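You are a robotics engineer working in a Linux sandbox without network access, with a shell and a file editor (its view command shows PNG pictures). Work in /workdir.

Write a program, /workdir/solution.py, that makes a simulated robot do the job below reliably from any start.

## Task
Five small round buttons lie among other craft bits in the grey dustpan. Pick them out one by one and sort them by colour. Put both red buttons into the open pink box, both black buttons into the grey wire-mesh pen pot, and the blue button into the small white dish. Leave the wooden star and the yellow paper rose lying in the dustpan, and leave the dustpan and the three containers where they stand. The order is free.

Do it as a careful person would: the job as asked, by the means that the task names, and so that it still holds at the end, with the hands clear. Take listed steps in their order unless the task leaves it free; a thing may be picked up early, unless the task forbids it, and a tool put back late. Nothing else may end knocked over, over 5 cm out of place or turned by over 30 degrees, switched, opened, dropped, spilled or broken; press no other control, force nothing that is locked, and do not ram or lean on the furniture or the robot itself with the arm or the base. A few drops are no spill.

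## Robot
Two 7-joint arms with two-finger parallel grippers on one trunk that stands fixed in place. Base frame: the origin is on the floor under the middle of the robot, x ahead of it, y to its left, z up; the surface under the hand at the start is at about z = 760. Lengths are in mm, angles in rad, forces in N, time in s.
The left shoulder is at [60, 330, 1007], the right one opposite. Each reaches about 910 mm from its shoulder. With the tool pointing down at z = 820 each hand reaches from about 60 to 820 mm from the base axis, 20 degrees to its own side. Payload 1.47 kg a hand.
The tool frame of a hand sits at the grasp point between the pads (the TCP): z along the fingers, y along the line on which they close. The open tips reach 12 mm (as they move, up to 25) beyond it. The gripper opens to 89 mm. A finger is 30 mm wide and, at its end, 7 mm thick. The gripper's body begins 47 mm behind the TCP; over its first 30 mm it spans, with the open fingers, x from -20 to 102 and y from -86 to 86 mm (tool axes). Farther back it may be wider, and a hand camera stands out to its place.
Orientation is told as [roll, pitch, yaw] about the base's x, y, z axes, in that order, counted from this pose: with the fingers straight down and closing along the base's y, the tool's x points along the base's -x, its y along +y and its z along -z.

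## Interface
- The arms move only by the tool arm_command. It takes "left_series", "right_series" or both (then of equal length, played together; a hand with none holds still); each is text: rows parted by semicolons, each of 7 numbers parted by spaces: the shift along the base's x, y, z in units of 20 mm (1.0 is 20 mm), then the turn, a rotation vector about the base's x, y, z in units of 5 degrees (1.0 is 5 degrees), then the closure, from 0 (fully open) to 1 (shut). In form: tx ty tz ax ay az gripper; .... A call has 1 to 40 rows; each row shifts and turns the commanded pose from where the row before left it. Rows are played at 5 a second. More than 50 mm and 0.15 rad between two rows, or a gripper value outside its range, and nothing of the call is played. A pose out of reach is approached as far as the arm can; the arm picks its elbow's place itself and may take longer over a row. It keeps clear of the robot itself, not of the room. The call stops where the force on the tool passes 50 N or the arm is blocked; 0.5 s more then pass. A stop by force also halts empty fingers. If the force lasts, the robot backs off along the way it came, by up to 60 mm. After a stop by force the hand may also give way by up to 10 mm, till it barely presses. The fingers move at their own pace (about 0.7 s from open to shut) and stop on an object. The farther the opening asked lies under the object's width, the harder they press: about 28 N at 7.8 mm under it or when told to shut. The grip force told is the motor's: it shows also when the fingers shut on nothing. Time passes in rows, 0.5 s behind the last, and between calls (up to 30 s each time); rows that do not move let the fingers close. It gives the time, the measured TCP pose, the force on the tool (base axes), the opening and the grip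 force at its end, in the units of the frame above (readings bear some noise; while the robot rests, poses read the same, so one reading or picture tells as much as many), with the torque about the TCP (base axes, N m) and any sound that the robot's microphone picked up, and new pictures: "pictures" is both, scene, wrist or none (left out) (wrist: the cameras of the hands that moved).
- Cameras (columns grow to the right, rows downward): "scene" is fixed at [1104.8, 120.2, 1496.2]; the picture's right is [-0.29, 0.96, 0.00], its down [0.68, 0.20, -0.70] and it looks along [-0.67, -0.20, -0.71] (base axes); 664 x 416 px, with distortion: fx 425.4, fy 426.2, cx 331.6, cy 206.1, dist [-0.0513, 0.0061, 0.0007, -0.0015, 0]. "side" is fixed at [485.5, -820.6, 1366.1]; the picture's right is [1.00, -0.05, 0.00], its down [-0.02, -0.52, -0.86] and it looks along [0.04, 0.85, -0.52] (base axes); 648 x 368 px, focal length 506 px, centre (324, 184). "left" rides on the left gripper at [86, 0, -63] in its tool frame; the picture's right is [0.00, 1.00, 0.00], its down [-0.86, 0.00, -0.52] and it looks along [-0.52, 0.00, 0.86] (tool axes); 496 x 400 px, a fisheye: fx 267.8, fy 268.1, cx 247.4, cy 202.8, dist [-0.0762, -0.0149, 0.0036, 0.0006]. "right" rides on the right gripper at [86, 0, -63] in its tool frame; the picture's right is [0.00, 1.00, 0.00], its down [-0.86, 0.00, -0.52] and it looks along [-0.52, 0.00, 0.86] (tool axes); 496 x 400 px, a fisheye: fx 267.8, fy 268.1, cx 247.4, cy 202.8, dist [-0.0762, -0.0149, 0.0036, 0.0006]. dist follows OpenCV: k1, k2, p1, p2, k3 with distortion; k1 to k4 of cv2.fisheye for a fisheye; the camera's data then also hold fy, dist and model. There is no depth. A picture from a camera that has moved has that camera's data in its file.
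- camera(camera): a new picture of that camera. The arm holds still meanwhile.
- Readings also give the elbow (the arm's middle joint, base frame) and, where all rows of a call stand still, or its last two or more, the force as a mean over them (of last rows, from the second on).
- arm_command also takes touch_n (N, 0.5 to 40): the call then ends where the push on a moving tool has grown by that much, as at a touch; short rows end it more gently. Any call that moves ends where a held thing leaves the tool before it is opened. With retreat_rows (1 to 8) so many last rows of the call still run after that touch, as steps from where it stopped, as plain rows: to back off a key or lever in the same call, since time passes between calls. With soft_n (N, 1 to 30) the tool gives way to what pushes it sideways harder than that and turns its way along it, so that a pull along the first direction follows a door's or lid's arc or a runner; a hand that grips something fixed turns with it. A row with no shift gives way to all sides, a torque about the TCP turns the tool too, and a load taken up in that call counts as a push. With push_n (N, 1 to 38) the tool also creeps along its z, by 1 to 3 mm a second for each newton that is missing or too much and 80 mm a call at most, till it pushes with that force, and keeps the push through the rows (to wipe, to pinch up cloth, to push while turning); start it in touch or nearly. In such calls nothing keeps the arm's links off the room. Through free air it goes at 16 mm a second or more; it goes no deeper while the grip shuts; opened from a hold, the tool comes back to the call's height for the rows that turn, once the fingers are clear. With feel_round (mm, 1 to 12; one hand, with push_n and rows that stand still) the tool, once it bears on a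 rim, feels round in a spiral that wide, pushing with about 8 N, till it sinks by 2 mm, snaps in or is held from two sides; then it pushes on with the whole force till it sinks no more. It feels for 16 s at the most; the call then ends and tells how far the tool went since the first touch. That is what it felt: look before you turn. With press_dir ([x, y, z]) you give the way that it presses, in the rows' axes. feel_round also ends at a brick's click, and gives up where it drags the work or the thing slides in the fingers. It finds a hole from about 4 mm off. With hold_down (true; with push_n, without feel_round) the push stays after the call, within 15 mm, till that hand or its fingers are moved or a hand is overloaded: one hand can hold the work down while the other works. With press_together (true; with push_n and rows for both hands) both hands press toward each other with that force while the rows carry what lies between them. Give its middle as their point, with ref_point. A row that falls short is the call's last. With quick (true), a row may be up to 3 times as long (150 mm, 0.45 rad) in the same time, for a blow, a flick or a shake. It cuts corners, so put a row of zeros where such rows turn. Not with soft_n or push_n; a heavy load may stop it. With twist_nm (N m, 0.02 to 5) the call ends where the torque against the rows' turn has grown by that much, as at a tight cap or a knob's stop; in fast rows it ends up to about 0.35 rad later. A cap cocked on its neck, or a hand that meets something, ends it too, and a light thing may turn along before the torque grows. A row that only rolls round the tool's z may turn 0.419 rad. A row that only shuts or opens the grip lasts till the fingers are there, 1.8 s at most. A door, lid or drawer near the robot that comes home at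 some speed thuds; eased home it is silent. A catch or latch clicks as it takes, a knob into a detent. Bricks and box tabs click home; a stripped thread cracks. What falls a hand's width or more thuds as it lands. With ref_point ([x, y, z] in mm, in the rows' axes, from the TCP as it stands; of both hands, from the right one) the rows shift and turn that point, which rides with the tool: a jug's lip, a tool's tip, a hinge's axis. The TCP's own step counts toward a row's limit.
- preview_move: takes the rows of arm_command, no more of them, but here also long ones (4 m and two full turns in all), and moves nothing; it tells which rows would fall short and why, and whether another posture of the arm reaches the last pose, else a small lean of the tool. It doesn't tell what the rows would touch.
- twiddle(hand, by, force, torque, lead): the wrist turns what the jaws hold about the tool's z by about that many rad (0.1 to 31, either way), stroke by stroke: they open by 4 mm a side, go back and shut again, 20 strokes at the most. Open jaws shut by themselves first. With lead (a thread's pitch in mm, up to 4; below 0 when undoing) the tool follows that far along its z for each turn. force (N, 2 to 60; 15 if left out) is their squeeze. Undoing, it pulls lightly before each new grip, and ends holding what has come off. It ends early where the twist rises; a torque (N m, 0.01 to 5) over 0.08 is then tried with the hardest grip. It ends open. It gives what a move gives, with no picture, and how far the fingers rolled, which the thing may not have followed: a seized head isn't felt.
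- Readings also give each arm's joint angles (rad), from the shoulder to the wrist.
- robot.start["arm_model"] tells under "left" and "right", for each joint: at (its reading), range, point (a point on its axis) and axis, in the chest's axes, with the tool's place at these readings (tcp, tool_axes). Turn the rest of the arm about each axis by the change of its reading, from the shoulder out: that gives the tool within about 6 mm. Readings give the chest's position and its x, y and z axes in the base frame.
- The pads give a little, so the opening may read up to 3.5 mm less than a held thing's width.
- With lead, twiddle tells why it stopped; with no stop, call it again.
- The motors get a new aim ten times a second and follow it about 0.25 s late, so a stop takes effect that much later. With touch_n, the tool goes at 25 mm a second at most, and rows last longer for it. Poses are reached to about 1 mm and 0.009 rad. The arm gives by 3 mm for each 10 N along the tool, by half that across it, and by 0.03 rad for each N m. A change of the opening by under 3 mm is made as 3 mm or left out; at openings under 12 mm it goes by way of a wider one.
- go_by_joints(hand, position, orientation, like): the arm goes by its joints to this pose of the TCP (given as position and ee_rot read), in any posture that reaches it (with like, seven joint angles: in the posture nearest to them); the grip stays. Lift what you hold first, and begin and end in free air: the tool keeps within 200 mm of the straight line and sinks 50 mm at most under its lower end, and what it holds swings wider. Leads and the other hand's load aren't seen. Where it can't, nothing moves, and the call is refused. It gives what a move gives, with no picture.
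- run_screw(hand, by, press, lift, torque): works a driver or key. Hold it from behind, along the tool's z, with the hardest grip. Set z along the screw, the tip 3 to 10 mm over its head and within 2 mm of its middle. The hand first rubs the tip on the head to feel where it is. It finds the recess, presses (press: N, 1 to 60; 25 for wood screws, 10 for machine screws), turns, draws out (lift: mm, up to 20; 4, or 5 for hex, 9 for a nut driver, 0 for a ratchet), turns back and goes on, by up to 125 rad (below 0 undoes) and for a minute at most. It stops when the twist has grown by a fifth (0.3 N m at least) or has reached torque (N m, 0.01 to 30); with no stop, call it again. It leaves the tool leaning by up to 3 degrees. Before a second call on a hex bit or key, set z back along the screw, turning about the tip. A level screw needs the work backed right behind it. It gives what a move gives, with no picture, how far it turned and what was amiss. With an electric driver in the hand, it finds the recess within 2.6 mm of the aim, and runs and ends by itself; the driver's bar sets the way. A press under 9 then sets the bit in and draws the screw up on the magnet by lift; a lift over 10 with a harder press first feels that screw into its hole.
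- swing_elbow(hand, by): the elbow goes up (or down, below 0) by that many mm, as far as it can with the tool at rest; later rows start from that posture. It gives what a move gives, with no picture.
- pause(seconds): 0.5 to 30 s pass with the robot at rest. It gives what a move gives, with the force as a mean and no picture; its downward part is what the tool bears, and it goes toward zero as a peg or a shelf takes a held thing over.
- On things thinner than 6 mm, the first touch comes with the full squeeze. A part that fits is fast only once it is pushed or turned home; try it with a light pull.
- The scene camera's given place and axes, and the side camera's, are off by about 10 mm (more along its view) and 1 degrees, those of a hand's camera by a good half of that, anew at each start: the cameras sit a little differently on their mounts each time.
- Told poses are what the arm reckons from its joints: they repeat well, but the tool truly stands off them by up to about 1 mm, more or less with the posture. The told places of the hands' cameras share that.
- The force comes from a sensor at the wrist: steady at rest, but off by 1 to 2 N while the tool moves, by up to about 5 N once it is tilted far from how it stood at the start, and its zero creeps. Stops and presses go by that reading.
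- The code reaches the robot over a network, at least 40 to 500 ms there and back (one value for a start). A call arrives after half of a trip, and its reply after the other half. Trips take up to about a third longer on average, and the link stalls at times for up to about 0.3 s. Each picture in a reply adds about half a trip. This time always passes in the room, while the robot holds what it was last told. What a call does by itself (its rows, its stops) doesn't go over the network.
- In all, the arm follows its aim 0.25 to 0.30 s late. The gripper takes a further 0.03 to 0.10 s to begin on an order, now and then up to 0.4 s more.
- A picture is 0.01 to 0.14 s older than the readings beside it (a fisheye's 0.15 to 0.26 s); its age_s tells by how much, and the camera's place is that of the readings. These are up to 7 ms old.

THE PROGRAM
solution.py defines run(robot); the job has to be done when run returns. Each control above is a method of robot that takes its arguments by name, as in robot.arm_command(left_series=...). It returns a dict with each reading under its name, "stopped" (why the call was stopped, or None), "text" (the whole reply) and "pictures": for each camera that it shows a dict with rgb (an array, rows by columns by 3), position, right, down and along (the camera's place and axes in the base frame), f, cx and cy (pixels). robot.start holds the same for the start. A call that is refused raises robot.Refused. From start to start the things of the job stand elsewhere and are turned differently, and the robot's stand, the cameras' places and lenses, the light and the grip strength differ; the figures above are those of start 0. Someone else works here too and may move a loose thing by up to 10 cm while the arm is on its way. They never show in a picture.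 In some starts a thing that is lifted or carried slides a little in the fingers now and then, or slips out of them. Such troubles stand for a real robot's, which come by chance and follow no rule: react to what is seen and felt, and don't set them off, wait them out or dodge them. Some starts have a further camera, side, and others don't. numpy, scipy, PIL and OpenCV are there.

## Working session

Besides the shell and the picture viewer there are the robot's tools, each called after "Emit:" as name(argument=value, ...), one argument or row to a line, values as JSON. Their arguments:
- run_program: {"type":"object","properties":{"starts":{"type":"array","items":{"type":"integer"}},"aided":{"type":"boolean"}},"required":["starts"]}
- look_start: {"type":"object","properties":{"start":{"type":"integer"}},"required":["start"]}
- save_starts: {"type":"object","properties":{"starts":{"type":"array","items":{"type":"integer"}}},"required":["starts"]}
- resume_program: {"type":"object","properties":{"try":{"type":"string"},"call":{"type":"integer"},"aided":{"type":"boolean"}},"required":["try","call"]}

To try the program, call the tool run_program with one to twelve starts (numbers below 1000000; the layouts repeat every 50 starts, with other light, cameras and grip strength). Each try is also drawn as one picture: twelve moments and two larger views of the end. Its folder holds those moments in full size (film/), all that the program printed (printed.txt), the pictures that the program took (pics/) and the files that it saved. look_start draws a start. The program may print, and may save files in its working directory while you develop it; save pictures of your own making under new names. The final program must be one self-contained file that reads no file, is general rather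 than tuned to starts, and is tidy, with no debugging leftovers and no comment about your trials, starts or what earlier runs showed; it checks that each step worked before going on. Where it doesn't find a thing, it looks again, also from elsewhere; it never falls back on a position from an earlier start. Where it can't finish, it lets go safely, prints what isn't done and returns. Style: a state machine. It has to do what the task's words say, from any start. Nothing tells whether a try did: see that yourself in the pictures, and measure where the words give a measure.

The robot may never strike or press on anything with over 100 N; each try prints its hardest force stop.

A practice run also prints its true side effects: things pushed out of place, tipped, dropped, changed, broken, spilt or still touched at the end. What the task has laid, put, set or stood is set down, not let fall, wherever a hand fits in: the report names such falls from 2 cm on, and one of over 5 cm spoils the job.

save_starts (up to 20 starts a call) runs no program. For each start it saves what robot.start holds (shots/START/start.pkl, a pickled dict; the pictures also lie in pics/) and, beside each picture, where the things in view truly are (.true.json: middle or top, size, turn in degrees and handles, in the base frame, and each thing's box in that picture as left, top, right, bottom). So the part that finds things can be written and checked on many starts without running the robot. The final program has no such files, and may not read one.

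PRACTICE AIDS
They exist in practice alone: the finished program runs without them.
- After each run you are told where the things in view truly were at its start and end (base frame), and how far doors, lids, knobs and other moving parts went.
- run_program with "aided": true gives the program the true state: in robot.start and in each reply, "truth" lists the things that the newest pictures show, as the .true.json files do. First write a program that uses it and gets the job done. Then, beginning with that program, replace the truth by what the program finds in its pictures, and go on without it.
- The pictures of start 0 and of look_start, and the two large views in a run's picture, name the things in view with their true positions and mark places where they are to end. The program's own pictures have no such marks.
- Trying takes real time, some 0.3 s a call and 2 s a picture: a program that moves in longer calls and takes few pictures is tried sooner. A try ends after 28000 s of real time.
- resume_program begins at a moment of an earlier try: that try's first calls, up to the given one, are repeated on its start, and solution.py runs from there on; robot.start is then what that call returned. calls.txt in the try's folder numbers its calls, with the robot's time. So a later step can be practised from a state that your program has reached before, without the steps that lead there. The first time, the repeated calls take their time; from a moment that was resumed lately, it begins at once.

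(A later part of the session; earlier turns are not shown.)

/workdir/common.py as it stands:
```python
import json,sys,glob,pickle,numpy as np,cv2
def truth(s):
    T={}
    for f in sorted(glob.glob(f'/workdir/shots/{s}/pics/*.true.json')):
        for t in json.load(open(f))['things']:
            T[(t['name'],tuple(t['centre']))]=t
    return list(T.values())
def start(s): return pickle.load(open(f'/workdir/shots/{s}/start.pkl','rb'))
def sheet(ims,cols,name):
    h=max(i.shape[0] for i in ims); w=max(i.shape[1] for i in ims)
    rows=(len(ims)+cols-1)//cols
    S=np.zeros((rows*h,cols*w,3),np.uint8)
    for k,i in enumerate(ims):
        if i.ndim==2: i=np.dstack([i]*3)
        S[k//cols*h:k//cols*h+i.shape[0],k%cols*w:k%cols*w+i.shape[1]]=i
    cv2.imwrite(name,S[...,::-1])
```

View /workdir/pics/scene_0.png

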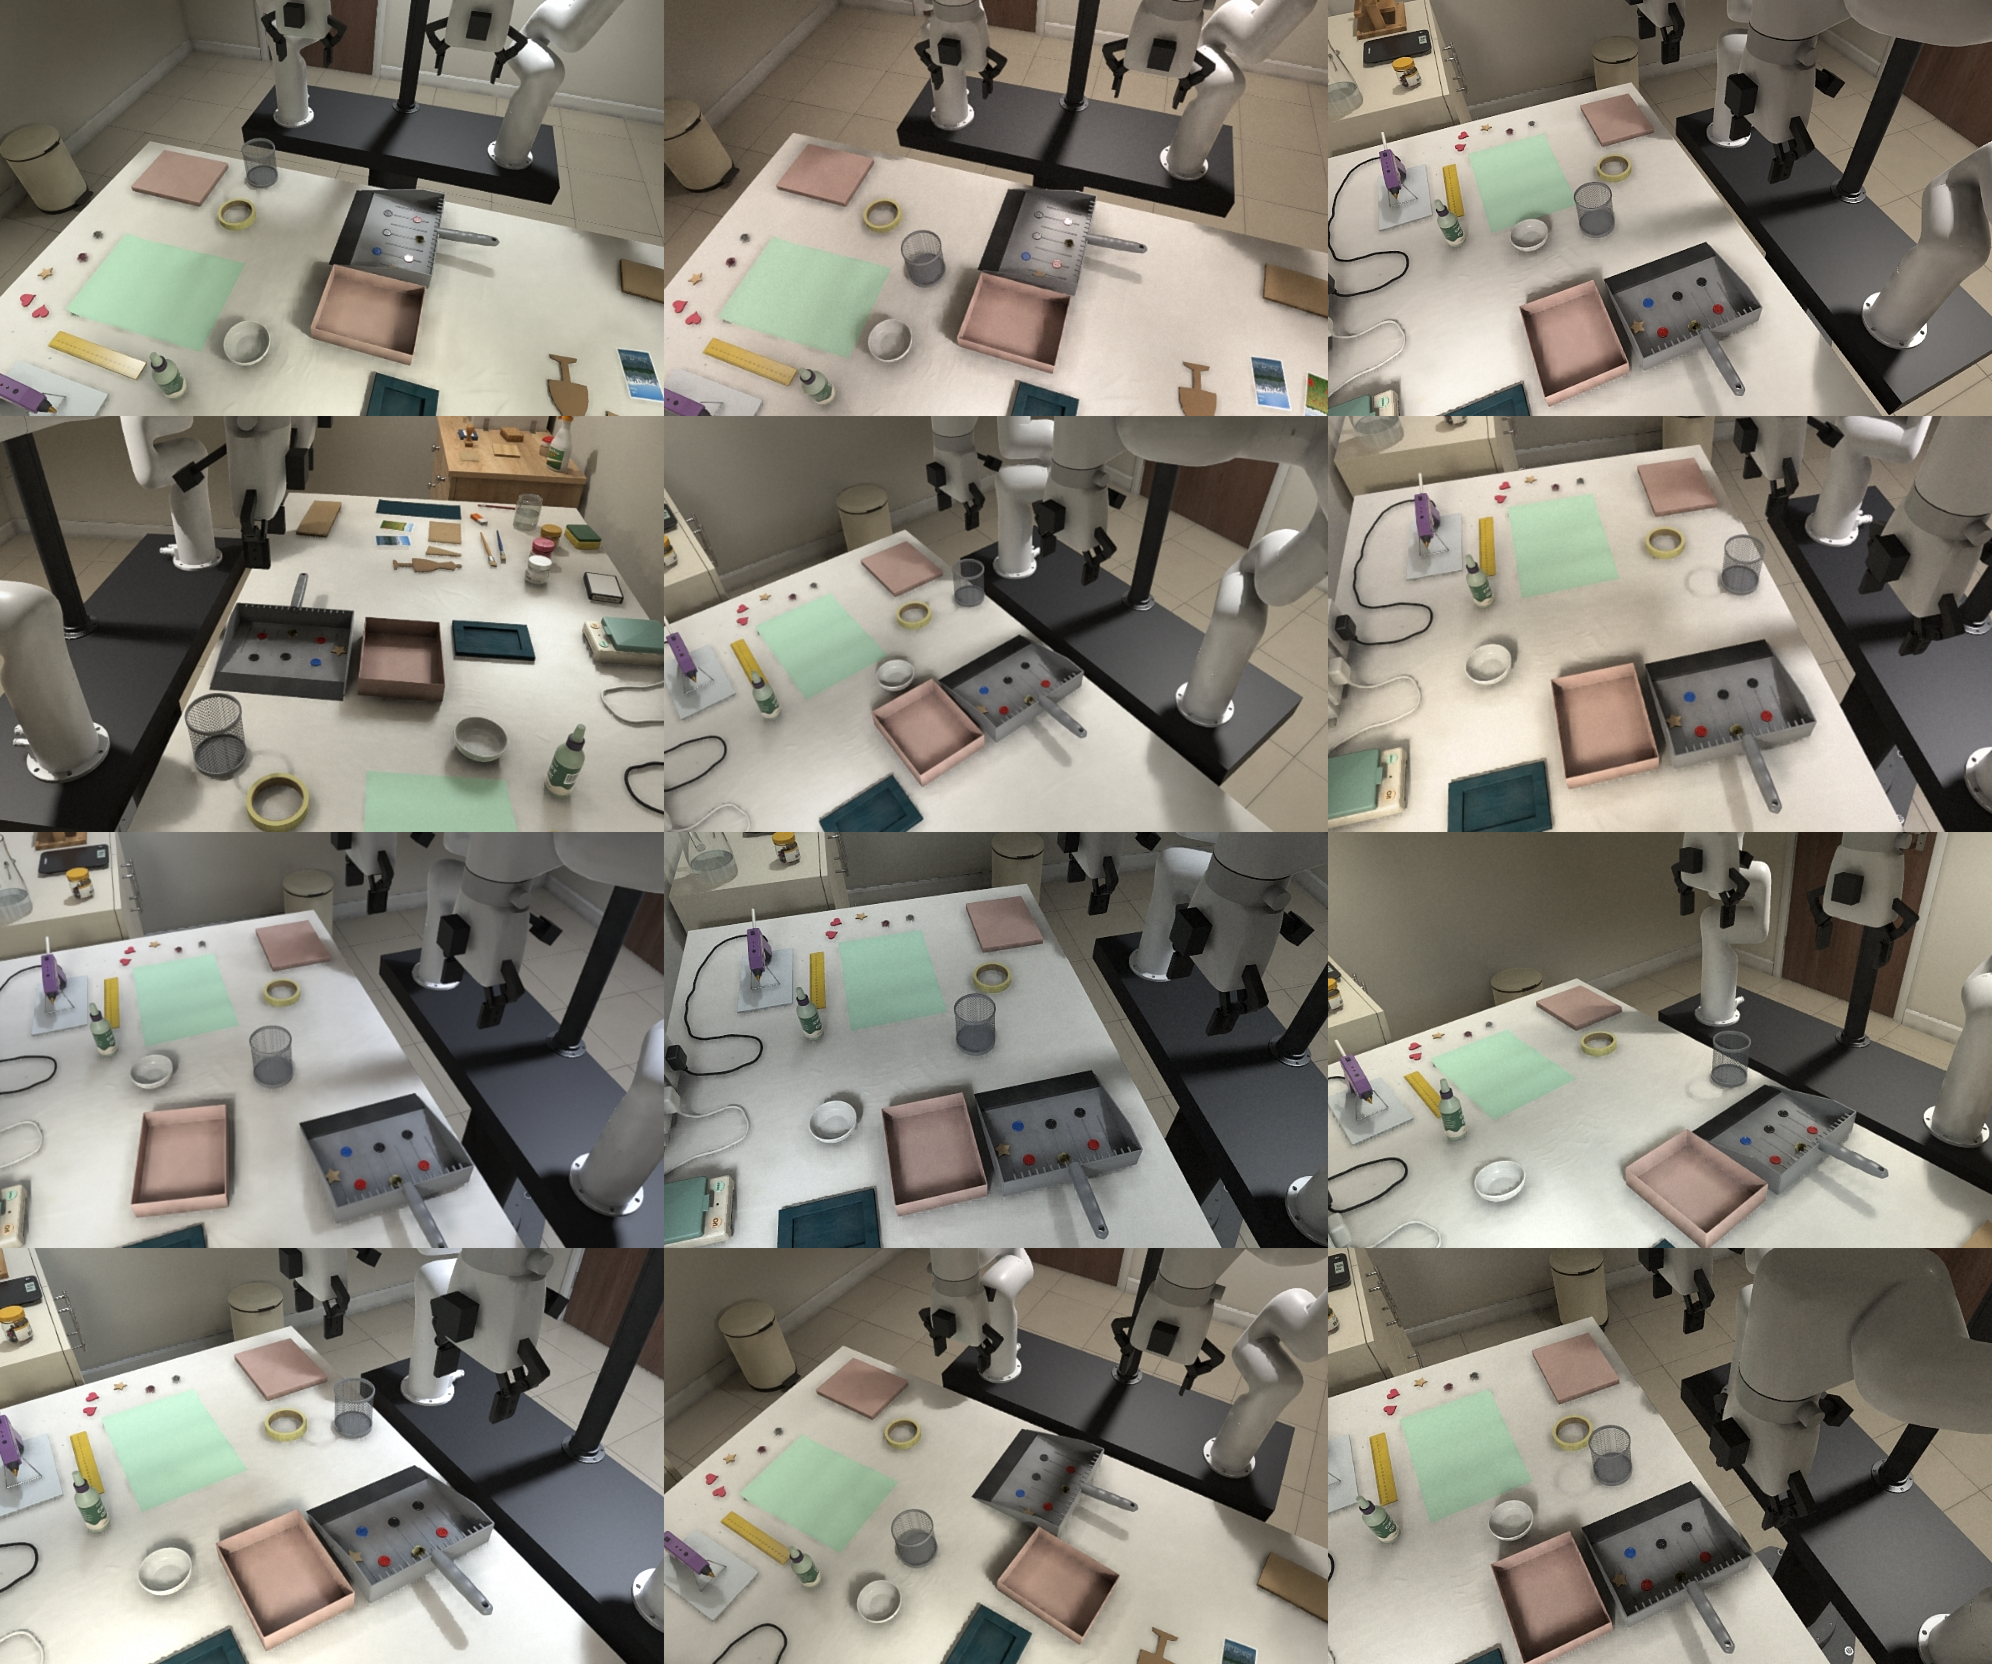

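View /workdir/pics/hand_0.png

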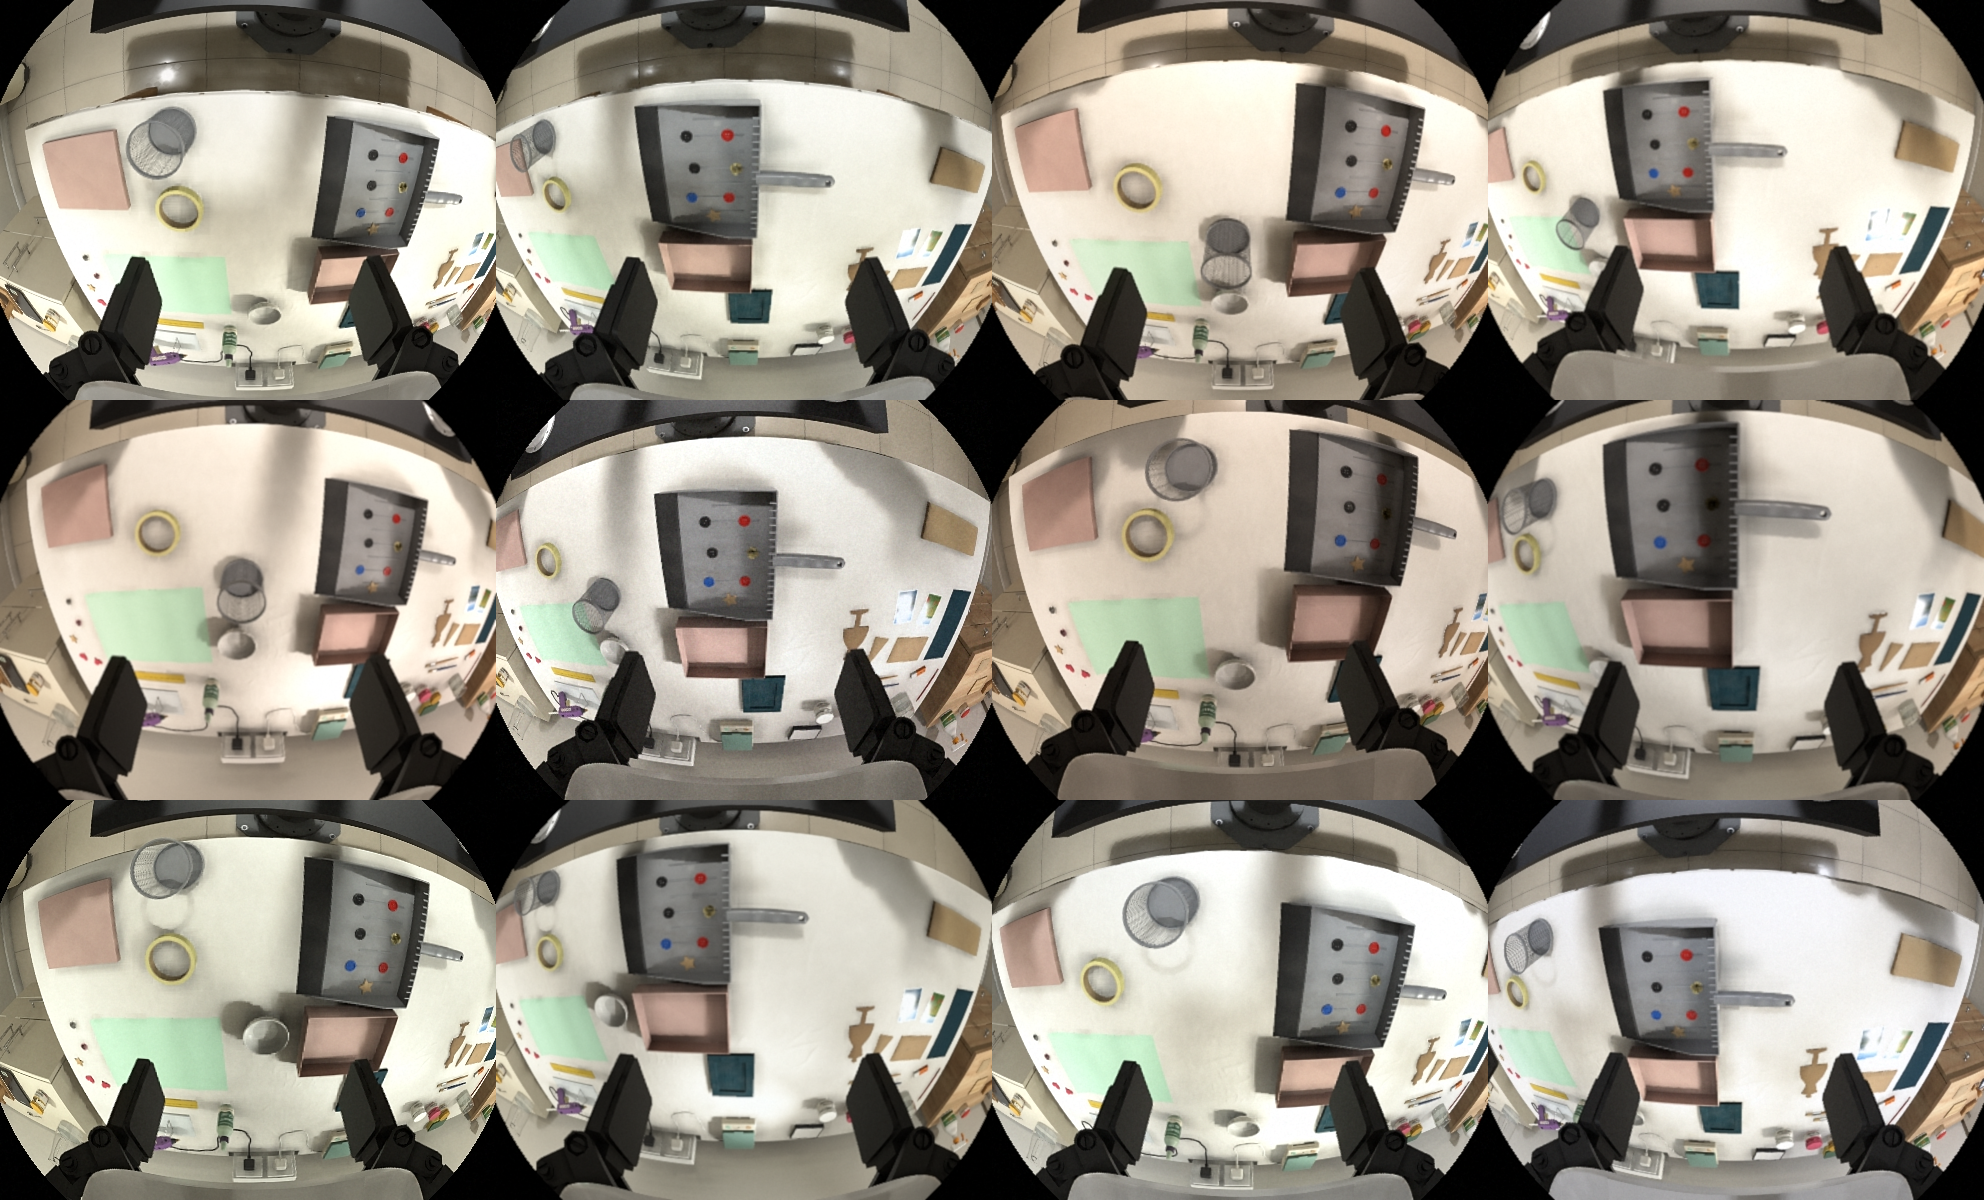

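```bash
cd /workdir; cat > kin.py <<'E'
import numpy as np
from scipy.spatial.transform import Rotation as Rot
def rodr(v):
    v=np.asarray(v,float); a=np.linalg.norm(v)
    if a<1e-12: return np.eye(3)
    k=v/a; K=np.array([[0,-k[2],k[1]],[k[2],0,-k[0]],[-k[1],k[0],0]])
    return np.eye(3)+np.sin(a)*K+(1-np.cos(a))*K@K
class Arm:
    def __init__(s,st,hand):
        m=st['arm_model'][hand]; c=np.array(st['chest position'])
        s.q0=np.array(m['at']); s.rng=np.array(m['range']); s.P=np.array(m['point'])+c; s.A=np.array(m['axis']); s.A/=np.linalg.norm(s.A,axis=1)[:,None]
        s.tcp=np.array(m['tcp'])+c; s.R=np.array(m['tool_axes']).T
    def fk(s,q):
        R=np.eye(3); t=np.zeros(3); P=[];A=[]
        for i in range(7):
            P.append(R@s.P[i]+t); A.append(R@s.A[i])
            Ri=rodr(s.A[i]*(q[i]-s.q0[i]))
            t=R@(s.P[i]-Ri@s.P[i])+t; R=R@Ri
        return R@s.tcp+t,R@s.R,np.array(P),np.array(A)
    def ik(s,p,R,q,it=60):
        q=q.copy()
        for _ in range(it):
            pp,RR,P,A=s.fk(q)
            e=np.r_[p-pp,200*Rot.from_matrix(R@RR.T).as_rotvec()]
            if np.linalg.norm(e)<.05: break
            J=np.vstack([np.cross(A,pp-P).T,200*A.T])
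            dq=J.T@np.linalg.solve(J@J.T+100*np.eye(6),e)
            dq*=min(1,.4/np.abs(dq).max())
            q=np.clip(q+dq,s.rng[:,0],s.rng[:,1])
        return q,np.linalg.norm(e)
R0=np.diag([-1.,1,-1])
def pose(yaw,lean=0,az=0):
    return rodr(np.array([np.sin(az),-np.cos(az),0])*lean)@rodr([0,0,yaw])@R0
E
python3 - <<'E'
from common import *
from kin import *
st=start(0)
for h in ('left','right'):
    a=Arm(st,h)
    p,R,P,A=a.fk(np.zeros(7)); print(h,p.round(1),R.round(2),P.round(1),A.round(2),sep='\n')
# minimal lean
def minlean(sh,tip):
    d=tip-sh; r=np.hypot(*d[:2]); 
    for L in range(0,90,1):
        l=np.radians(L)
        z=np.array([np.sin(l),-np.cos(l)]); o=np.array([np.cos(l),np.sin(l)])
        w=np.array([r,d[2]])-(247+22)*z-76*o
        if np.linalg.norm(w)<643: return L
    return 99
SH={'L':np.array([60,330,1007.]),'R':np.array([60,-330,1007.])}
for s in range(50):
    T=truth(s); g=lambda n:[np.array(t['centre'],float) for t in T if t['name']==n]
    pan=g('dustpan')[0]
    B={'r1':(-60,-8),'r2':(60,-8),'k1':(-60,-78),'k2':(0,-68),'b':(60,-78)}
    out=''
    for h in 'RL':
        out+=h+': '+' '.join(f"{minlean(SH[h],np.r_[pan[:2]+v,766]):2d}" for v in B.values())
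        out+=' | box %2d pot %2d dish %2d    '%(minlean(SH[h],np.r_[g('gift box')[0][:2],770]),minlean(SH[h],np.r_[g('pen pot')[0][:2],810]),minlean(SH[h],np.r_[g('bead dish')[0][:2],775]))
    print(f'{s:2d}',out)
E
```

```text
left
[ -41.3  330.  1889.4]
[[-1.  0.  0.]
 [-0. -1. -0.]
 [ 0. -0.  1.]]
[[  59.8  330.  1007.1]
 [  59.8  330.  1007.1]
 [  59.8  330.  1300.1]
 [ 112.3  330.  1300.1]
 [  34.8  330.  1642.6]
 [  34.8  330.  1642.6]
 [ -41.2  330.  1739.6]]
[[ 0.  0. -1.]
 [-0.  1.  0.]
 [-0. -0. -1.]
 [-0.  1.  0.]
 [ 0.  0. -1.]
 [-0.  1.  0.]
 [-0.  0. -1.]]
right
[ -41.2 -330.  1889.4]
[[-1.  0. -0.]
 [-0. -1.  0.]
 [-0.  0.  1.]]
[[  59.8 -330.  1007.1]
 [  59.8 -330.  1007.1]
 [  59.8 -330.  1300.1]
 [ 112.3 -330.  1300. ]
 [  34.8 -329.9 1642.5]
 [  34.8 -329.9 1642.5]
 [ -41.2 -330.  1739.6]]
[[ 0.  0.  1.]
 [-0.  1.  0.]
 [-0.  0.  1.]
 [-0.  1. -0.]
 [ 0. -0.  1.]
 [-0.  1. -0.]
 [-0.  0.  1.]]
 0 R:  0  0  0  0  0 | box  6 pot  0 dish 15    L:  0  0  0  0  0 | box  0 pot  0 dish 53    
 1 R:  0  0  0  0  0 | box  0 pot  0 dish  0    L:  0  0  0  0  0 | box  0 pot  5 dish 40    
 2 R:  0  0  0  0  0 | box  7 pot  0 dish  0    L:  0  0  0  0  0 | box  0 pot  0 dish 14    
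 3 R:  0  0  0  0  0 | box  0 pot  0 dish  0    L:  0  0  0  0  0 | box  0 pot  0 dish 46    
 4 R:  0  0  0  0  0 | box  0 pot  0 dish  0    L:  0  0  0  0  0 | box  0 pot  0 dish  0    
 5 R:  0  0  0  0  0 | box  6 pot  0 dish 31    L:  0  0  0  0  0 | box  0 pot  0 dish 99    
 6 R:  0  0  0  0  0 | box 19 pot  0 dish  7    L:  0  0  0  0  0 | box  6 pot  0 dish 46    
 7 R:  0  0  0  0  0 | box  5 pot  0 dish 30    L:  0  0  0  0  0 | box  0 pot  0 dish 38    
 8 R:  0  0  0  0  0 | box  0 pot  0 dish 18    L:  0  0  0  0  0 | box  0 pot  0 dish 99    
 9 R:  0  0  0  0  0 | box  0 pot  0 dish  2    L:  0  0  0  0  0 | box  0 pot  0 dish 23    
10 R:  0  0  0  0  0 | box  0 pot  0 dish  8    L:  0  0  0  0  0 | box  0 pot 16 dish 53    
11 R:  0  0  0  0  0 | box  0 pot  0 dish  0    L:  0  0  0  0  0 | box  0 pot  0 dish 25    
12 R:  0  0  0  0  0 | box  3 pot  0 dish  0    L:  0  0  0  0  0 | box 28 pot  0 dish  0    
13 R:  0  0  0  0  0 | box 22 pot  0 dish  0    L:  0  0  0  0  0 | box 31 pot  0 dish  9    
14 R:  0  0  0  0  0 | box  6 pot  0 dish  0    L:  0  0  0  0  0 | box  0 pot  0 dish  1    
15 R:  0  0  0  0  0 | box 10 pot  0 dish  1    L:  0  0  0  0  0 | box  0 pot  0 dish  5    
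16 R:  0  0  0  0  0 | box  0 pot  0 dish  0    L:  0  0  0  0  0 | box  0 pot 16 dish  0    
17 R:  0  0  0  0  0 | box  0 pot  0 dish  9    L:  0  0  0  0  0 | box  5 pot  5 dish 99    
18 R:  0  0  0  0  0 | box  0 pot  0 dish 12    L:  0  0  0  0  0 | box 16 pot 17 dish 60    
19 R:  0  0  0  0  0 | box  0 pot  0 dish 12    L:  0  0  0  0  0 | box  0 pot  0 dish 22    
20 R:  0  0  0  0  0 | box  4 pot  0 dish 12    L:  0  0  0  0  0 | box  0 pot  0 dish 16    
21 R:  0  0  0  0  0 | box  0 pot  0 dish  0    L:  0  0  0  0  0 | box  0 pot  0 dish 22    
22 R:  0  0  0  0  0 | box 17 pot  0 dish  0    L:  0  0  0  0  0 | box 44 pot  0 dish  8    
23 R:  0  0  0  0  0 | box  0 pot  0 dish  7    L:  0  0  0  0  0 | box  0 pot  0 dish 39    
24 R:  0  0  0  0  0 | box 33 pot  0 dish  0    L:  0  0  0  0  0 | box 33 pot  0 dish  4    
25 R:  0  0  0  0  0 | box 16 pot  0 dish  8    L:  0  0  0  0  0 | box 12 pot 28 dish 49    
26 R:  0  0  0  0  0 | box  0 pot  0 dish  3    L:  0  0  0  0  0 | box  0 pot  0 dish 36    
27 R:  0  0  0  0  0 | box 10 pot  0 dish 34    L:  0  0  0  0  0 | box  0 pot  0 dish 37    
28 R:  0  0  0  0  0 | box 22 pot  0 dish 48    L:  0  0  0  0  0 | box  8 pot 12 dish 99    
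29 R:  0  0  0  0  0 | box  5 pot  0 dish  0    L:  0  0  0  0  0 | box  0 pot  0 dish  0    
30 R:  0  0  0  0  0 | box  2 pot  0 dish  0    L:  0  0  0  0  0 | box  0 pot  0 dish 27    
31 R:  0  0  0  0  0 | box  0 pot  0 dish  0    L:  0  0  0  0  0 | box  0 pot  0 dish  0    
32 R:  0  0  0  0  0 | box  7 pot  0 dish  0    L:  0  0  0  0  0 | box  0 pot  0 dish  2    
33 R:  0  1  0  0  0 | box 20 pot  1 dish 23    L:  0  0  0  0  0 | box  0 pot 22 dish 22    
34 R:  0  0  0  0  0 | box  9 pot  0 dish  1    L:  0  0  0  0  0 | box  0 pot 15 dish 42    
35 R:  0  0  0  0  0 | box  0 pot  0 dish 14    L:  0  0  0  0  0 | box  0 pot  3 dish 99    
36 R:  0  0  0  0  0 | box  0 pot  0 dish 18    L:  0  0  0  0  0 | box  0 pot 19 dish 46    
37 R:  0  0  0  0  0 | box  0 pot  0 dish  0    L:  0  0  0  0  0 | box  0 pot  0 dish 31    
38 R:  0  0  0  0  0 | box 11 pot  0 dish  0    L:  0  0  0  0  0 | box  0 pot  9 dish  0    
39 R:  0  0  0  0  0 | box  0 pot  0 dish 17    L:  0  0  0  0  0 | box  0 pot  0 dish 38    
40 R:  0  0  0  0  0 | box  0 pot  0 dish  9    L:  0  0  0  0  0 | box  0 pot  5 dish 35    
41 R:  0  0  0  0  0 | box  0 pot  0 dish  0    L:  0  0  0  0  0 | box  0 pot  0 dish 15    
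42 R:  0  1  0  0  0 | box 21 pot  0 dish  1    L:  0  0  0  0  0 | box  0 pot  0 dish 23    
43 R:  0  0  0  0  0 | box  9 pot  0 dish 40    L:  0  0  0  0  0 | box  0 pot 11 dish 31    
44 R:  0  0  0  0  0 | box  0 pot  0 dish  0    L:  0  0  0  0  0 | box  0 pot  0 dish  0    
45 R:  0  0  0  0  0 | box  5 pot  0 dish  0    L:  0  0  0  0  0 | box  0 pot  0 dish  0    
46 R:  0  0  0  0  0 | box 18 pot  0 dish  0    L:  0  0  0  0  0 | box 26 pot  0 dish  0    
47 R:  0  0  0  0  0 | box  0 pot  0 dish  0    L:  0  0  0  0  0 | box  0 pot  0 dish  4    
48 R:  0  0  0  0  0 | box  0 pot  0 dish 20    L:  0  0  0  0  0 | box  0 pot 10 dish 99    
49 R:  0  0  0  0  0 | box 35 pot  0 dish  0    L:  0  0  0  0  0 | box 30 pot 24 dish  0    
```

```bash
cd /workdir; python3 - <<'E'
from common import *
from kin import *
np.set_printoptions(suppress=True,precision=3,linewidth=200)
for s in range(0,14):
    st=start(s)
    for h in ('right',):
        p=st['pictures'][h]; R=Rot.from_euler('xyz',st[h+'_ee_rot']).as_matrix()@R0
        print(s,h,R.T@(p['position']-st[h+'_position']),R.T@p['right'],R.T@p['along'],p['f'],p['cx'],p['cy'],p['dist'],p['rgb'].shape)
for s in range(50):
    print(s,[t['centre'][:2] for t in truth(s) if 'tape' in t['name']],start(s)['right_position'],start(s)['left_position'])
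E
python3 - <<'E'
import cv2
a=cv2.imread('/workdir/shots/3/pics/000_scene.png')[0:170,120:340]
b=cv2.imread('/workdir/shots/1/pics/000_scene.png')[0:170,390:610]
c=cv2.imread('/workdir/shots/2/pics/000_scene.png')[20:190,350:570]
import numpy as np
cv2.imwrite('/workdir/pics/g.png',cv2.resize(np.hstack([a,b,c]),None,fx=2.5,fy=2.5,interpolation=cv2.INTER_CUBIC))
E
```

```text
0 right [ 86.775  -0.1   -62.774] [ 0.001  1.    -0.001] [-0.516  0.001  0.857] 267.8 247.4 202.8 [-0.076 -0.015  0.004  0.001] (400, 496, 3)
1 right [ 86.575   0.453 -62.972] [0. 1. 0.] [-0.516  0.     0.856] 267.8 247.4 202.8 [-0.076 -0.015  0.004  0.001] (400, 496, 3)
2 right [ 85.375  -0.096 -62.671] [ 0.     1.    -0.001] [-0.517  0.001  0.856] 267.8 247.4 202.8 [-0.076 -0.015  0.004  0.001] (400, 496, 3)
3 right [ 86.902   0.826 -62.4  ] [ 0.001  1.    -0.   ] [-0.518  0.001  0.855] 267.8 247.4 202.8 [-0.076 -0.015  0.004  0.001] (400, 496, 3)
4 right [ 86.6  -0.6 -62.4] [0.001 1.    0.001] [-0.517 -0.     0.856] 267.8 247.4 202.8 [-0.076 -0.015  0.004  0.001] (400, 496, 3)
5 right [ 86.8    -0.074 -62.9  ] [ 0.001  1.    -0.002] [-0.517  0.002  0.856] 267.8 247.4 202.8 [-0.076 -0.015  0.004  0.001] (400, 496, 3)
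6 right [ 86.475   0.6   -62.773] [ 0.001  1.    -0.   ] [-0.516  0.001  0.856] 267.8 247.4 202.8 [-0.076 -0.015  0.004  0.001] (400, 496, 3)
7 right [ 86.4   0.4 -63. ] [-0.001  1.     0.   ] [-0.518 -0.001  0.856] 267.8 247.4 202.8 [-0.076 -0.015  0.004  0.001] (400, 496, 3)
8 right [ 86.   -1.2 -62.9] [-0.002  1.    -0.001] [-0.517 -0.     0.856] 267.8 247.4 202.8 [-0.076 -0.015  0.004  0.001] (400, 496, 3)
9 right [ 85.973   0.656 -62.771] [0.    1.    0.001] [-0.516 -0.001  0.856] 267.8 247.4 202.8 [-0.076 -0.015  0.004  0.001] (400, 496, 3)
10 right [ 86.7  -0.5 -62.9] [-0.002  1.     0.002] [-0.519 -0.003  0.855] 267.8 247.4 202.8 [-0.076 -0.015  0.004  0.001] (400, 496, 3)
11 right [ 86.499   0.332 -62.8  ] [-0.     1.     0.002] [-0.516 -0.002  0.856] 267.8 247.4 202.8 [-0.076 -0.015  0.004  0.001] (400, 496, 3)
12 right [ 86.525  -0.373 -62.927] [-0.001  1.     0.001] [-0.518 -0.001  0.856] 267.8 247.4 202.8 [-0.076 -0.015  0.004  0.001] (400, 496, 3)
13 right [ 85.8   0.6 -62.6] [0.001 1.    0.   ] [-0.516  0.     0.857] 267.8 247.4 202.8 [-0.076 -0.015  0.004  0.001] (400, 496, 3)
0 [[520.0, -300.0]] [351.0, -173.5, 1103.0] [363.5, 145.4, 1129.3]
1 [[470.0, -350.0]] [352.7, -171.0, 1094.8] [357.9, 159.5, 1155.1]
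2 [[420.0, -300.0]] [368.5, -134.4, 1176.2] [354.1, 168.1, 1158.1]
3 [[420.0, -400.0]] [391.5, -247.1, 1098.2] [390.8, 32.6, 1091.8]
4 [[420.0, -300.0]] [354.5, -166.1, 1103.1] [359.6, 154.7, 1164.2]
5 [[470.0, -350.0]] [378.3, -102.0, 1079.4] [338.4, 197.5, 1111.2]
6 [] [383.8, -78.2, 1152.7] [341.3, 191.8, 1129.8]
7 [[470.0, -350.0]] [360.1, -153.5, 1106.1] [352.6, 171.9, 1164.7]
8 [] [379.5, -95.4, 1157.3] [351.2, 173.7, 1158.8]
9 [[420.0, -350.0]] [398.0, -236.3, 1070.7] [378.9, 99.0, 1136.8]
10 [[420.0, -400.0]] [414.1, -206.8, 1090.9] [367.8, 134.5, 1162.0]
11 [[470.0, -400.0]] [311.7, -235.3, 1152.6] [384.1, 76.2, 1132.7]
12 [[420.0, -400.0]] [394.8, -241.5, 1080.0] [458.0, 66.1, 1149.6]
13 [[470.0, -350.0]] [372.9, -119.3, 1102.0] [417.3, 201.2, 1156.3]
14 [[520.0, -350.0]] [359.4, -156.6, 1095.3] [345.4, 185.1, 1104.8]
15 [[470.0, -350.0]] [375.7, -113.2, 1130.0] [342.8, 189.8, 1157.4]
16 [[420.0, -350.0]] [366.5, -138.4, 1145.3] [355.7, 162.8, 1174.9]
17 [[420.0, -350.0]] [497.3, -410.3, 1076.6] [380.8, 91.4, 1115.0]
18 [[470.0, -400.0]] [362.2, -288.0, 1085.1] [386.7, 61.7, 1133.0]
19 [[420.0, -350.0]] [415.5, -202.9, 1087.1] [363.6, 145.4, 1108.6]
20 [] [385.2, -70.4, 1172.7] [403.1, 227.6, 1096.8]
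21 [] [376.1, -108.8, 1146.6] [422.8, 188.8, 1075.2]
22 [[470.0, -350.0]] [421.2, -191.8, 1070.3] [375.6, 111.0, 1142.5]
23 [[470.0, -350.0]] [416.9, -201.3, 1074.8] [422.8, 186.5, 1083.9]
24 [[470.0, -350.0]] [367.7, -134.9, 1106.4] [364.1, 144.6, 1157.1]
25 [] [353.2, -169.0, 1124.7] [374.0, 116.8, 1072.8]
26 [[470.0, -350.0]] [366.8, -137.2, 1139.9] [419.1, 197.4, 1143.1]
27 [[420.0, -300.0]] [381.0, -91.4, 1100.0] [326.8, 216.6, 1164.0]
28 [[520.0, -350.0]] [367.1, -137.7, 1081.1] [367.8, 135.2, 1171.8]
29 [] [462.7, -15.1, 1118.2] [392.0, 363.1, 1118.8]
30 [[520.0, -350.0]] [361.8, -150.4, 1121.9] [375.7, 112.0, 1093.2]
31 [[470.0, -400.0]] [341.3, -190.8, 1124.8] [361.3, 151.9, 1134.4]
32 [[470.0, -350.0]] [378.0, -102.6, 1095.0] [355.3, 164.7, 1133.4]
33 [] [380.6, -93.3, 1142.0] [325.9, 217.1, 1169.2]
34 [] [367.8, -134.1, 1158.7] [365.5, 140.3, 1150.7]
35 [[470.0, -400.0]] [402.0, -228.5, 1079.2] [374.0, 115.9, 1170.6]
36 [[420.0, -400.0]] [417.5, -200.0, 1088.1] [413.5, 207.2, 1166.6]
37 [] [341.5, -191.4, 1166.1] [382.9, 83.3, 1170.9]
38 [] [375.9, -109.9, 1173.8] [335.4, 201.8, 1152.8]
39 [[420.0, -300.0]] [372.0, -122.8, 1083.3] [352.0, 171.8, 1118.0]
40 [] [370.5, -127.6, 1158.2] [355.7, 164.2, 1108.2]
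41 [[420.0, -350.0]] [346.3, -182.6, 1119.0] [358.8, 157.2, 1107.3]
42 [[520.0, -300.0]] [377.6, -104.4, 1125.6] [349.0, 178.0, 1152.4]
43 [] [381.9, -86.6, 1166.1] [340.9, 193.3, 1121.2]
44 [] [380.8, -89.9, 1166.8] [393.4, 290.9, 1132.7]
45 [[420.0, -300.0]] [373.5, -118.2, 1170.6] [345.9, 184.6, 1128.5]
46 [] [365.9, -139.6, 1154.3] [363.4, 146.4, 1080.3]
47 [[470.0, -350.0]] [342.9, -189.1, 1147.7] [370.2, 128.3, 1123.0]
48 [[470.0, -350.0]] [338.6, -196.1, 1134.8] [367.6, 134.5, 1078.1]
49 [[470.0, -350.0]] [374.9, -114.0, 1072.6] [385.1, 257.0, 1070.9]
```

View /workdir/pics/g.png

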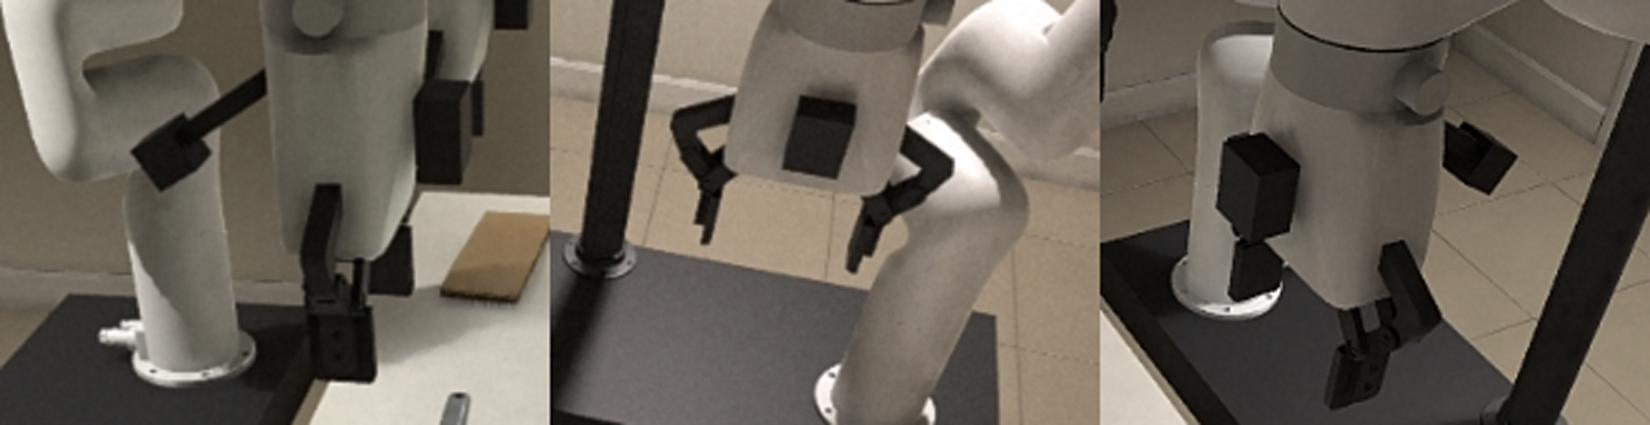

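```bash
cd /workdir; cat > xlib.py <<'E'
import numpy as np, cv2, pickle, math
from scipy.spatial.transform import Rotation as Rot
np.set_printoptions(suppress=True,precision=2,linewidth=200)
R0=np.diag([-1.,1,-1])
def rodr(v): return Rot.from_rotvec(v).as_matrix()
def pose(yaw,lean=0,az=0):
    return rodr(np.array([np.sin(az),-np.cos(az),0])*lean)@rodr([0,0,yaw])@R0
class X:
    def __init__(s,robot):
        s.r=robot; s.last=robot.start; s.g={'left':0,'right':0}; s.log=[]
    def p(s,h='right'): return np.array(s.last[h+'_position'],float)
    def R(s,h='right'): return Rot.from_euler('xyz',s.last[h+'_ee_rot']).as_matrix()@R0
    def note(s,tag,r,h='right'):
        s.last=r
        print(tag,'t',r['clock'],'p',r[h+'_position'],'rot',r[h+'_ee_rot'],'F',r[h+'_force'],'w',r[h+'_width'],'gf',r[h+'_gripper_force'],'q',r[h+'_joint angles'],'stop',r['stopped'])
        s.log.append((tag,r))
    def move(s,tag,p=None,R=None,g=None,h='right',step=40,hold=0,**kw):
        d=np.zeros(3) if p is None else np.array(p,float)-s.p(h)
        w=np.zeros(3) if R is None else Rot.from_matrix(R@s.R(h).T).as_rotvec()
        if g is not None: s.g[h]=g
        n=max(1,math.ceil(np.linalg.norm(d)/step),math.ceil(np.linalg.norm(w)/.14))
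        row=' '.join('%.5f'%v for v in np.r_[d/n/20,np.degrees(w/n)/5,s.g[h]])
        rows=[row]*n+['0 0 0 0 0 0 %.4f'%s.g[h]]*hold
        r=s.r.arm_command(**{h+'_series':';'.join(rows)},**kw)
        s.note(tag,r,h); return r
    def save(s): pickle.dump(s.log,open('log.pkl','wb'))
E
cat xlib.py - > solution.py <<'E'
def run(robot):
    x=X(robot); T=robot.start['truth']
    print(T[:2])
    get=lambda n:[np.array(t['centre'],float) for t in T if t['name']==n]
    x.move('park',[330,430,1130],h='left')
    R=rodr([np.radians(-31),0,0])@pose(-np.pi/2)
    x.move('show',[490,-570,1150],R)
    for g in (0,.55,.75,1):
        x.move('g%.2f'%g,g=g,hold=3); r=robot.camera(camera='side'); x.log.append(('side',r))
    x.move('show2',[490,-570,1150],rodr([np.radians(-31),0,0])@pose(-np.pi),g=.75); r=robot.camera(camera='side'); x.log.append(('side',r))
    pan=get('dustpan')[0]
    x.move('v0',[500,-200,1050],pose(-2.6),g=0,pictures='wrist')
    x.move('v1',[pan[0],pan[1]-60,950],pose(-2.4),pictures='wrist')
    x.move('v2',[pan[0],pan[1]-60,880],pose(-1.57),pictures='wrist')
    x.move('v3',[pan[0],pan[1]-60,880],pose(0),pictures='wrist')
    b=np.array([470,53,766.])
    x.move('v4',[b[0],b[1],830],pose(-1.57),g=.58,hold=2,pictures='wrist')
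    x.move('v5',[b[0],b[1],797],pictures='wrist')
    r=x.move('touch',[b[0],b[1],783],step=2,touch_n=3,pictures='wrist'); print(r['text'])
    x.move('lift',x.p()+[0,0,.5])
    r=x.move('close',g=1,pictures='wrist'); print(r['text'])
    x.move('up',x.p()+[0,0,130],pictures='wrist')
    pot=get('pen pot')[0]
    x.move('overpot',[pot[0],pot[1],910],pictures='wrist')
    x.move('overpot',[pot[0],pot[1],875],pictures='wrist')
    r=x.move('inpot',[pot[0],pot[1],810],step=3,touch_n=2,pictures='both'); print(r['text'])
    r=robot.camera(camera='side'); x.log.append(('side',r))
    x.move('lift',x.p()+[0,0,4])
    x.move('open',g=1-27/89,hold=2,pictures='wrist')
    x.move('out',[pot[0],pot[1],910],pictures='wrist')
    x.save()
E
```

```text
(no output)
```

Emit:
run_program(
  starts=[0],
  aided=true,
)

```text
start 0: the program ran to its end; ended at 47 s after 29 calls; force stops 0; side effects: none; picture: runs/004_start0/film.png
truly, at the start (base frame, mm): button middle [530.0, 113.0, 765.0], turned -90.0 degrees; gift box middle [690.0, 63.0, 780.0], turned -90.0 degrees; button middle [410.0, 113.0, 765.0], turned -90.0 degrees; button middle [410.0, 43.0, 766.0], turned -90.0 degrees; pen pot middle [375.0, -298.0, 809.0], turned -136.0 degrees; button middle [470.0, 53.0, 766.0], turned -90.0 degrees; button middle [530.0, 43.0, 766.0], turned -90.0 degrees; bead dish middle [819.0, -134.0, 775.0], turned -79.0 degrees; rolled paper rose middle [470.0, 128.0, 769.0], turned -90.0 degrees; dustpan middle [470.0, 121.0, 792.0], turned -90.0 degrees; masking tape roll middle [520.0, -300.0, 769.0], turned -90.0 degrees; wooden star middle [570.0, 81.0, 766.0], turned -90.0 degrees
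truly, at the end (base frame, mm): button middle [530.0, 113.0, 765.0], turned -90.0 degrees; gift box middle [690.0, 63.0, 780.0], turned -90.0 degrees; button middle [410.0, 113.0, 765.0], turned -90.0 degrees; button middle [410.0, 43.0, 766.0], turned -90.0 degrees; pen pot middle [375.0, -298.0, 809.0], turned -136.0 degrees; button middle [375.0, -298.0, 766.0], turned -90.0 degrees; button middle [530.0, 43.0, 766.0], turned -90.0 degrees; bead dish middle [819.0, -134.0, 775.0], turned -79.0 degrees; masking tape roll middle [520.0, -300.0, 769.0], turned -90.0 degrees; gift box lid middle [440.0, -500.0, 768.0], turned -90.0 degrees; green paper sheet middle [750.0, -368.0, 762.0], its own corners [[641.0, -223.0, 761.0], [649.0, -518.0, 770.0], [859.0, -511.0, 774.0], [851.0, -217.0, 761.0]], 100% lying open; dustpan middle [470.0, 121.0, 792.0], turned -90.0 degrees; rolled paper rose middle [670.0, -585.0, 766.0], turned -90.0 degrees
e: 27.3
right_joint angles: [0.841, 0.534, -0.101, 1.857, 0.082, 0.754, -0.871]
right_elbow: [193.0, -189.1, 1232.9]
right joints allow a turn about the tool's z of: [4.538, -2.793]
chest position: [-0.2, -0.0, 1007.1]
chest axes: [[1.0, 0.0, 0.0], [0.0, 1.0, 0.0], [0.0, 0.0, 1.0]]
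up t 35.6 p [469.7, 52.6, 919.0] rot [-0.004, 0.003, -1.576] F [0.0, 0.1, 0.1] w 21.1 gf 28.5 q [0.833, 0.344, -0.096, 1.738, 0.042, 1.061, -0.845] stop None
overpot t 38.4 p [375.0, -297.9, 909.7] rot [-0.002, 0.003, -1.576] F [0.2, 0.1, 0.2] w 21.1 gf 28.1 q [0.515, -0.496, -0.401, 2.646, -0.222, 0.972, -1.281] stop None
overpot t 39.2 p [375.3, -297.9, 875.8] rot [-0.002, 0.003, -1.576] F [-0.2, 0.1, 0.4] w 21.1 gf 27.7 q [0.517, -0.426, -0.426, 2.702, -0.223, 0.846, -1.292] stop None
inpot t 43.1 p [375.1, -298.1, 831.4] rot [-0.002, 0.003, -1.576] F [-0.6, 0.1, 1.5] w 21.1 gf 27.8 q [0.529, -0.3, -0.459, 2.758, -0.206, 0.668, -1.314] stop stopped in row 17 (right hand): the force on the tool changed by as much as was asked; the commanded pose now lies on the row's line, as far along as the tool got
clock: 43.1
left_position: [330.3, 430.0, 1130.3]
left_ee_rot: [0.0, 0.0, 0.0]
left_force: [-0.4, 0.4, -0.3]
left_torque: [-0.06, -0.07, 0.0]
left_width: 88.9
left_gripper_force: 0.0
left_joint angles: [0.915, -0.946, -0.641, 2.065, -0.532, 1.871, -2.81]
left_elbow: [-45.0, 517.9, 1213.0]
right_position: [375.1, -298.1, 831.4]
right_ee_rot: [-0.002, 0.003, -1.576]
right_force: [-0.6, 0.1, 1.5]
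right_torque: [-0.01, -0.01, 0.01]
right_width: 21.1
right_gripper_force: 27.8
right_joint angles: [0.529, -0.3, -0.459, 2.758, -0.206, 0.668, -1.314]
right_elbow: [35.9, -370.9, 1301.0]
right joints allow a turn about the tool's z of: [5.236, -2.443]
chest position: [-0.2, -0.0, 1007.1]
chest axes: [[1.0, 0.0, 0.0], [0.0, 1.0, 0.0], [0.0, 0.0, 1.0]]
stopped in row 17 (right hand): the force on the tool changed by as much as was asked; the commanded pose now lies on the row's line, as far along as the tool got
lift t 44.1 p [375.2, -298.1, 835.5] rot [-0.002, 0.003, -1.576] F [0.0, -0.1, 0.1] w 21.1 gf 27.5 q [0.527, -0.314, -0.454, 2.754, -0.209, 0.684, -1.311] stop None
open t 45.5 p [375.2, -298.1, 835.4] rot [-0.002, 0.003, -1.576] F [0.0, 0.1, 0.1] w 26.5 gf 0.1 q [0.527, -0.314, -0.456, 2.754, -0.209, 0.684, -1.311] stop None
out t 46.5 p [374.6, -297.8, 909.9] rot [0.002, 0.004, -1.574] F [0.0, 0.3, 0.3] w 26.5 gf 0.1 q [0.504, -0.499, -0.391, 2.649, -0.218, 0.969, -1.285] stop None
```

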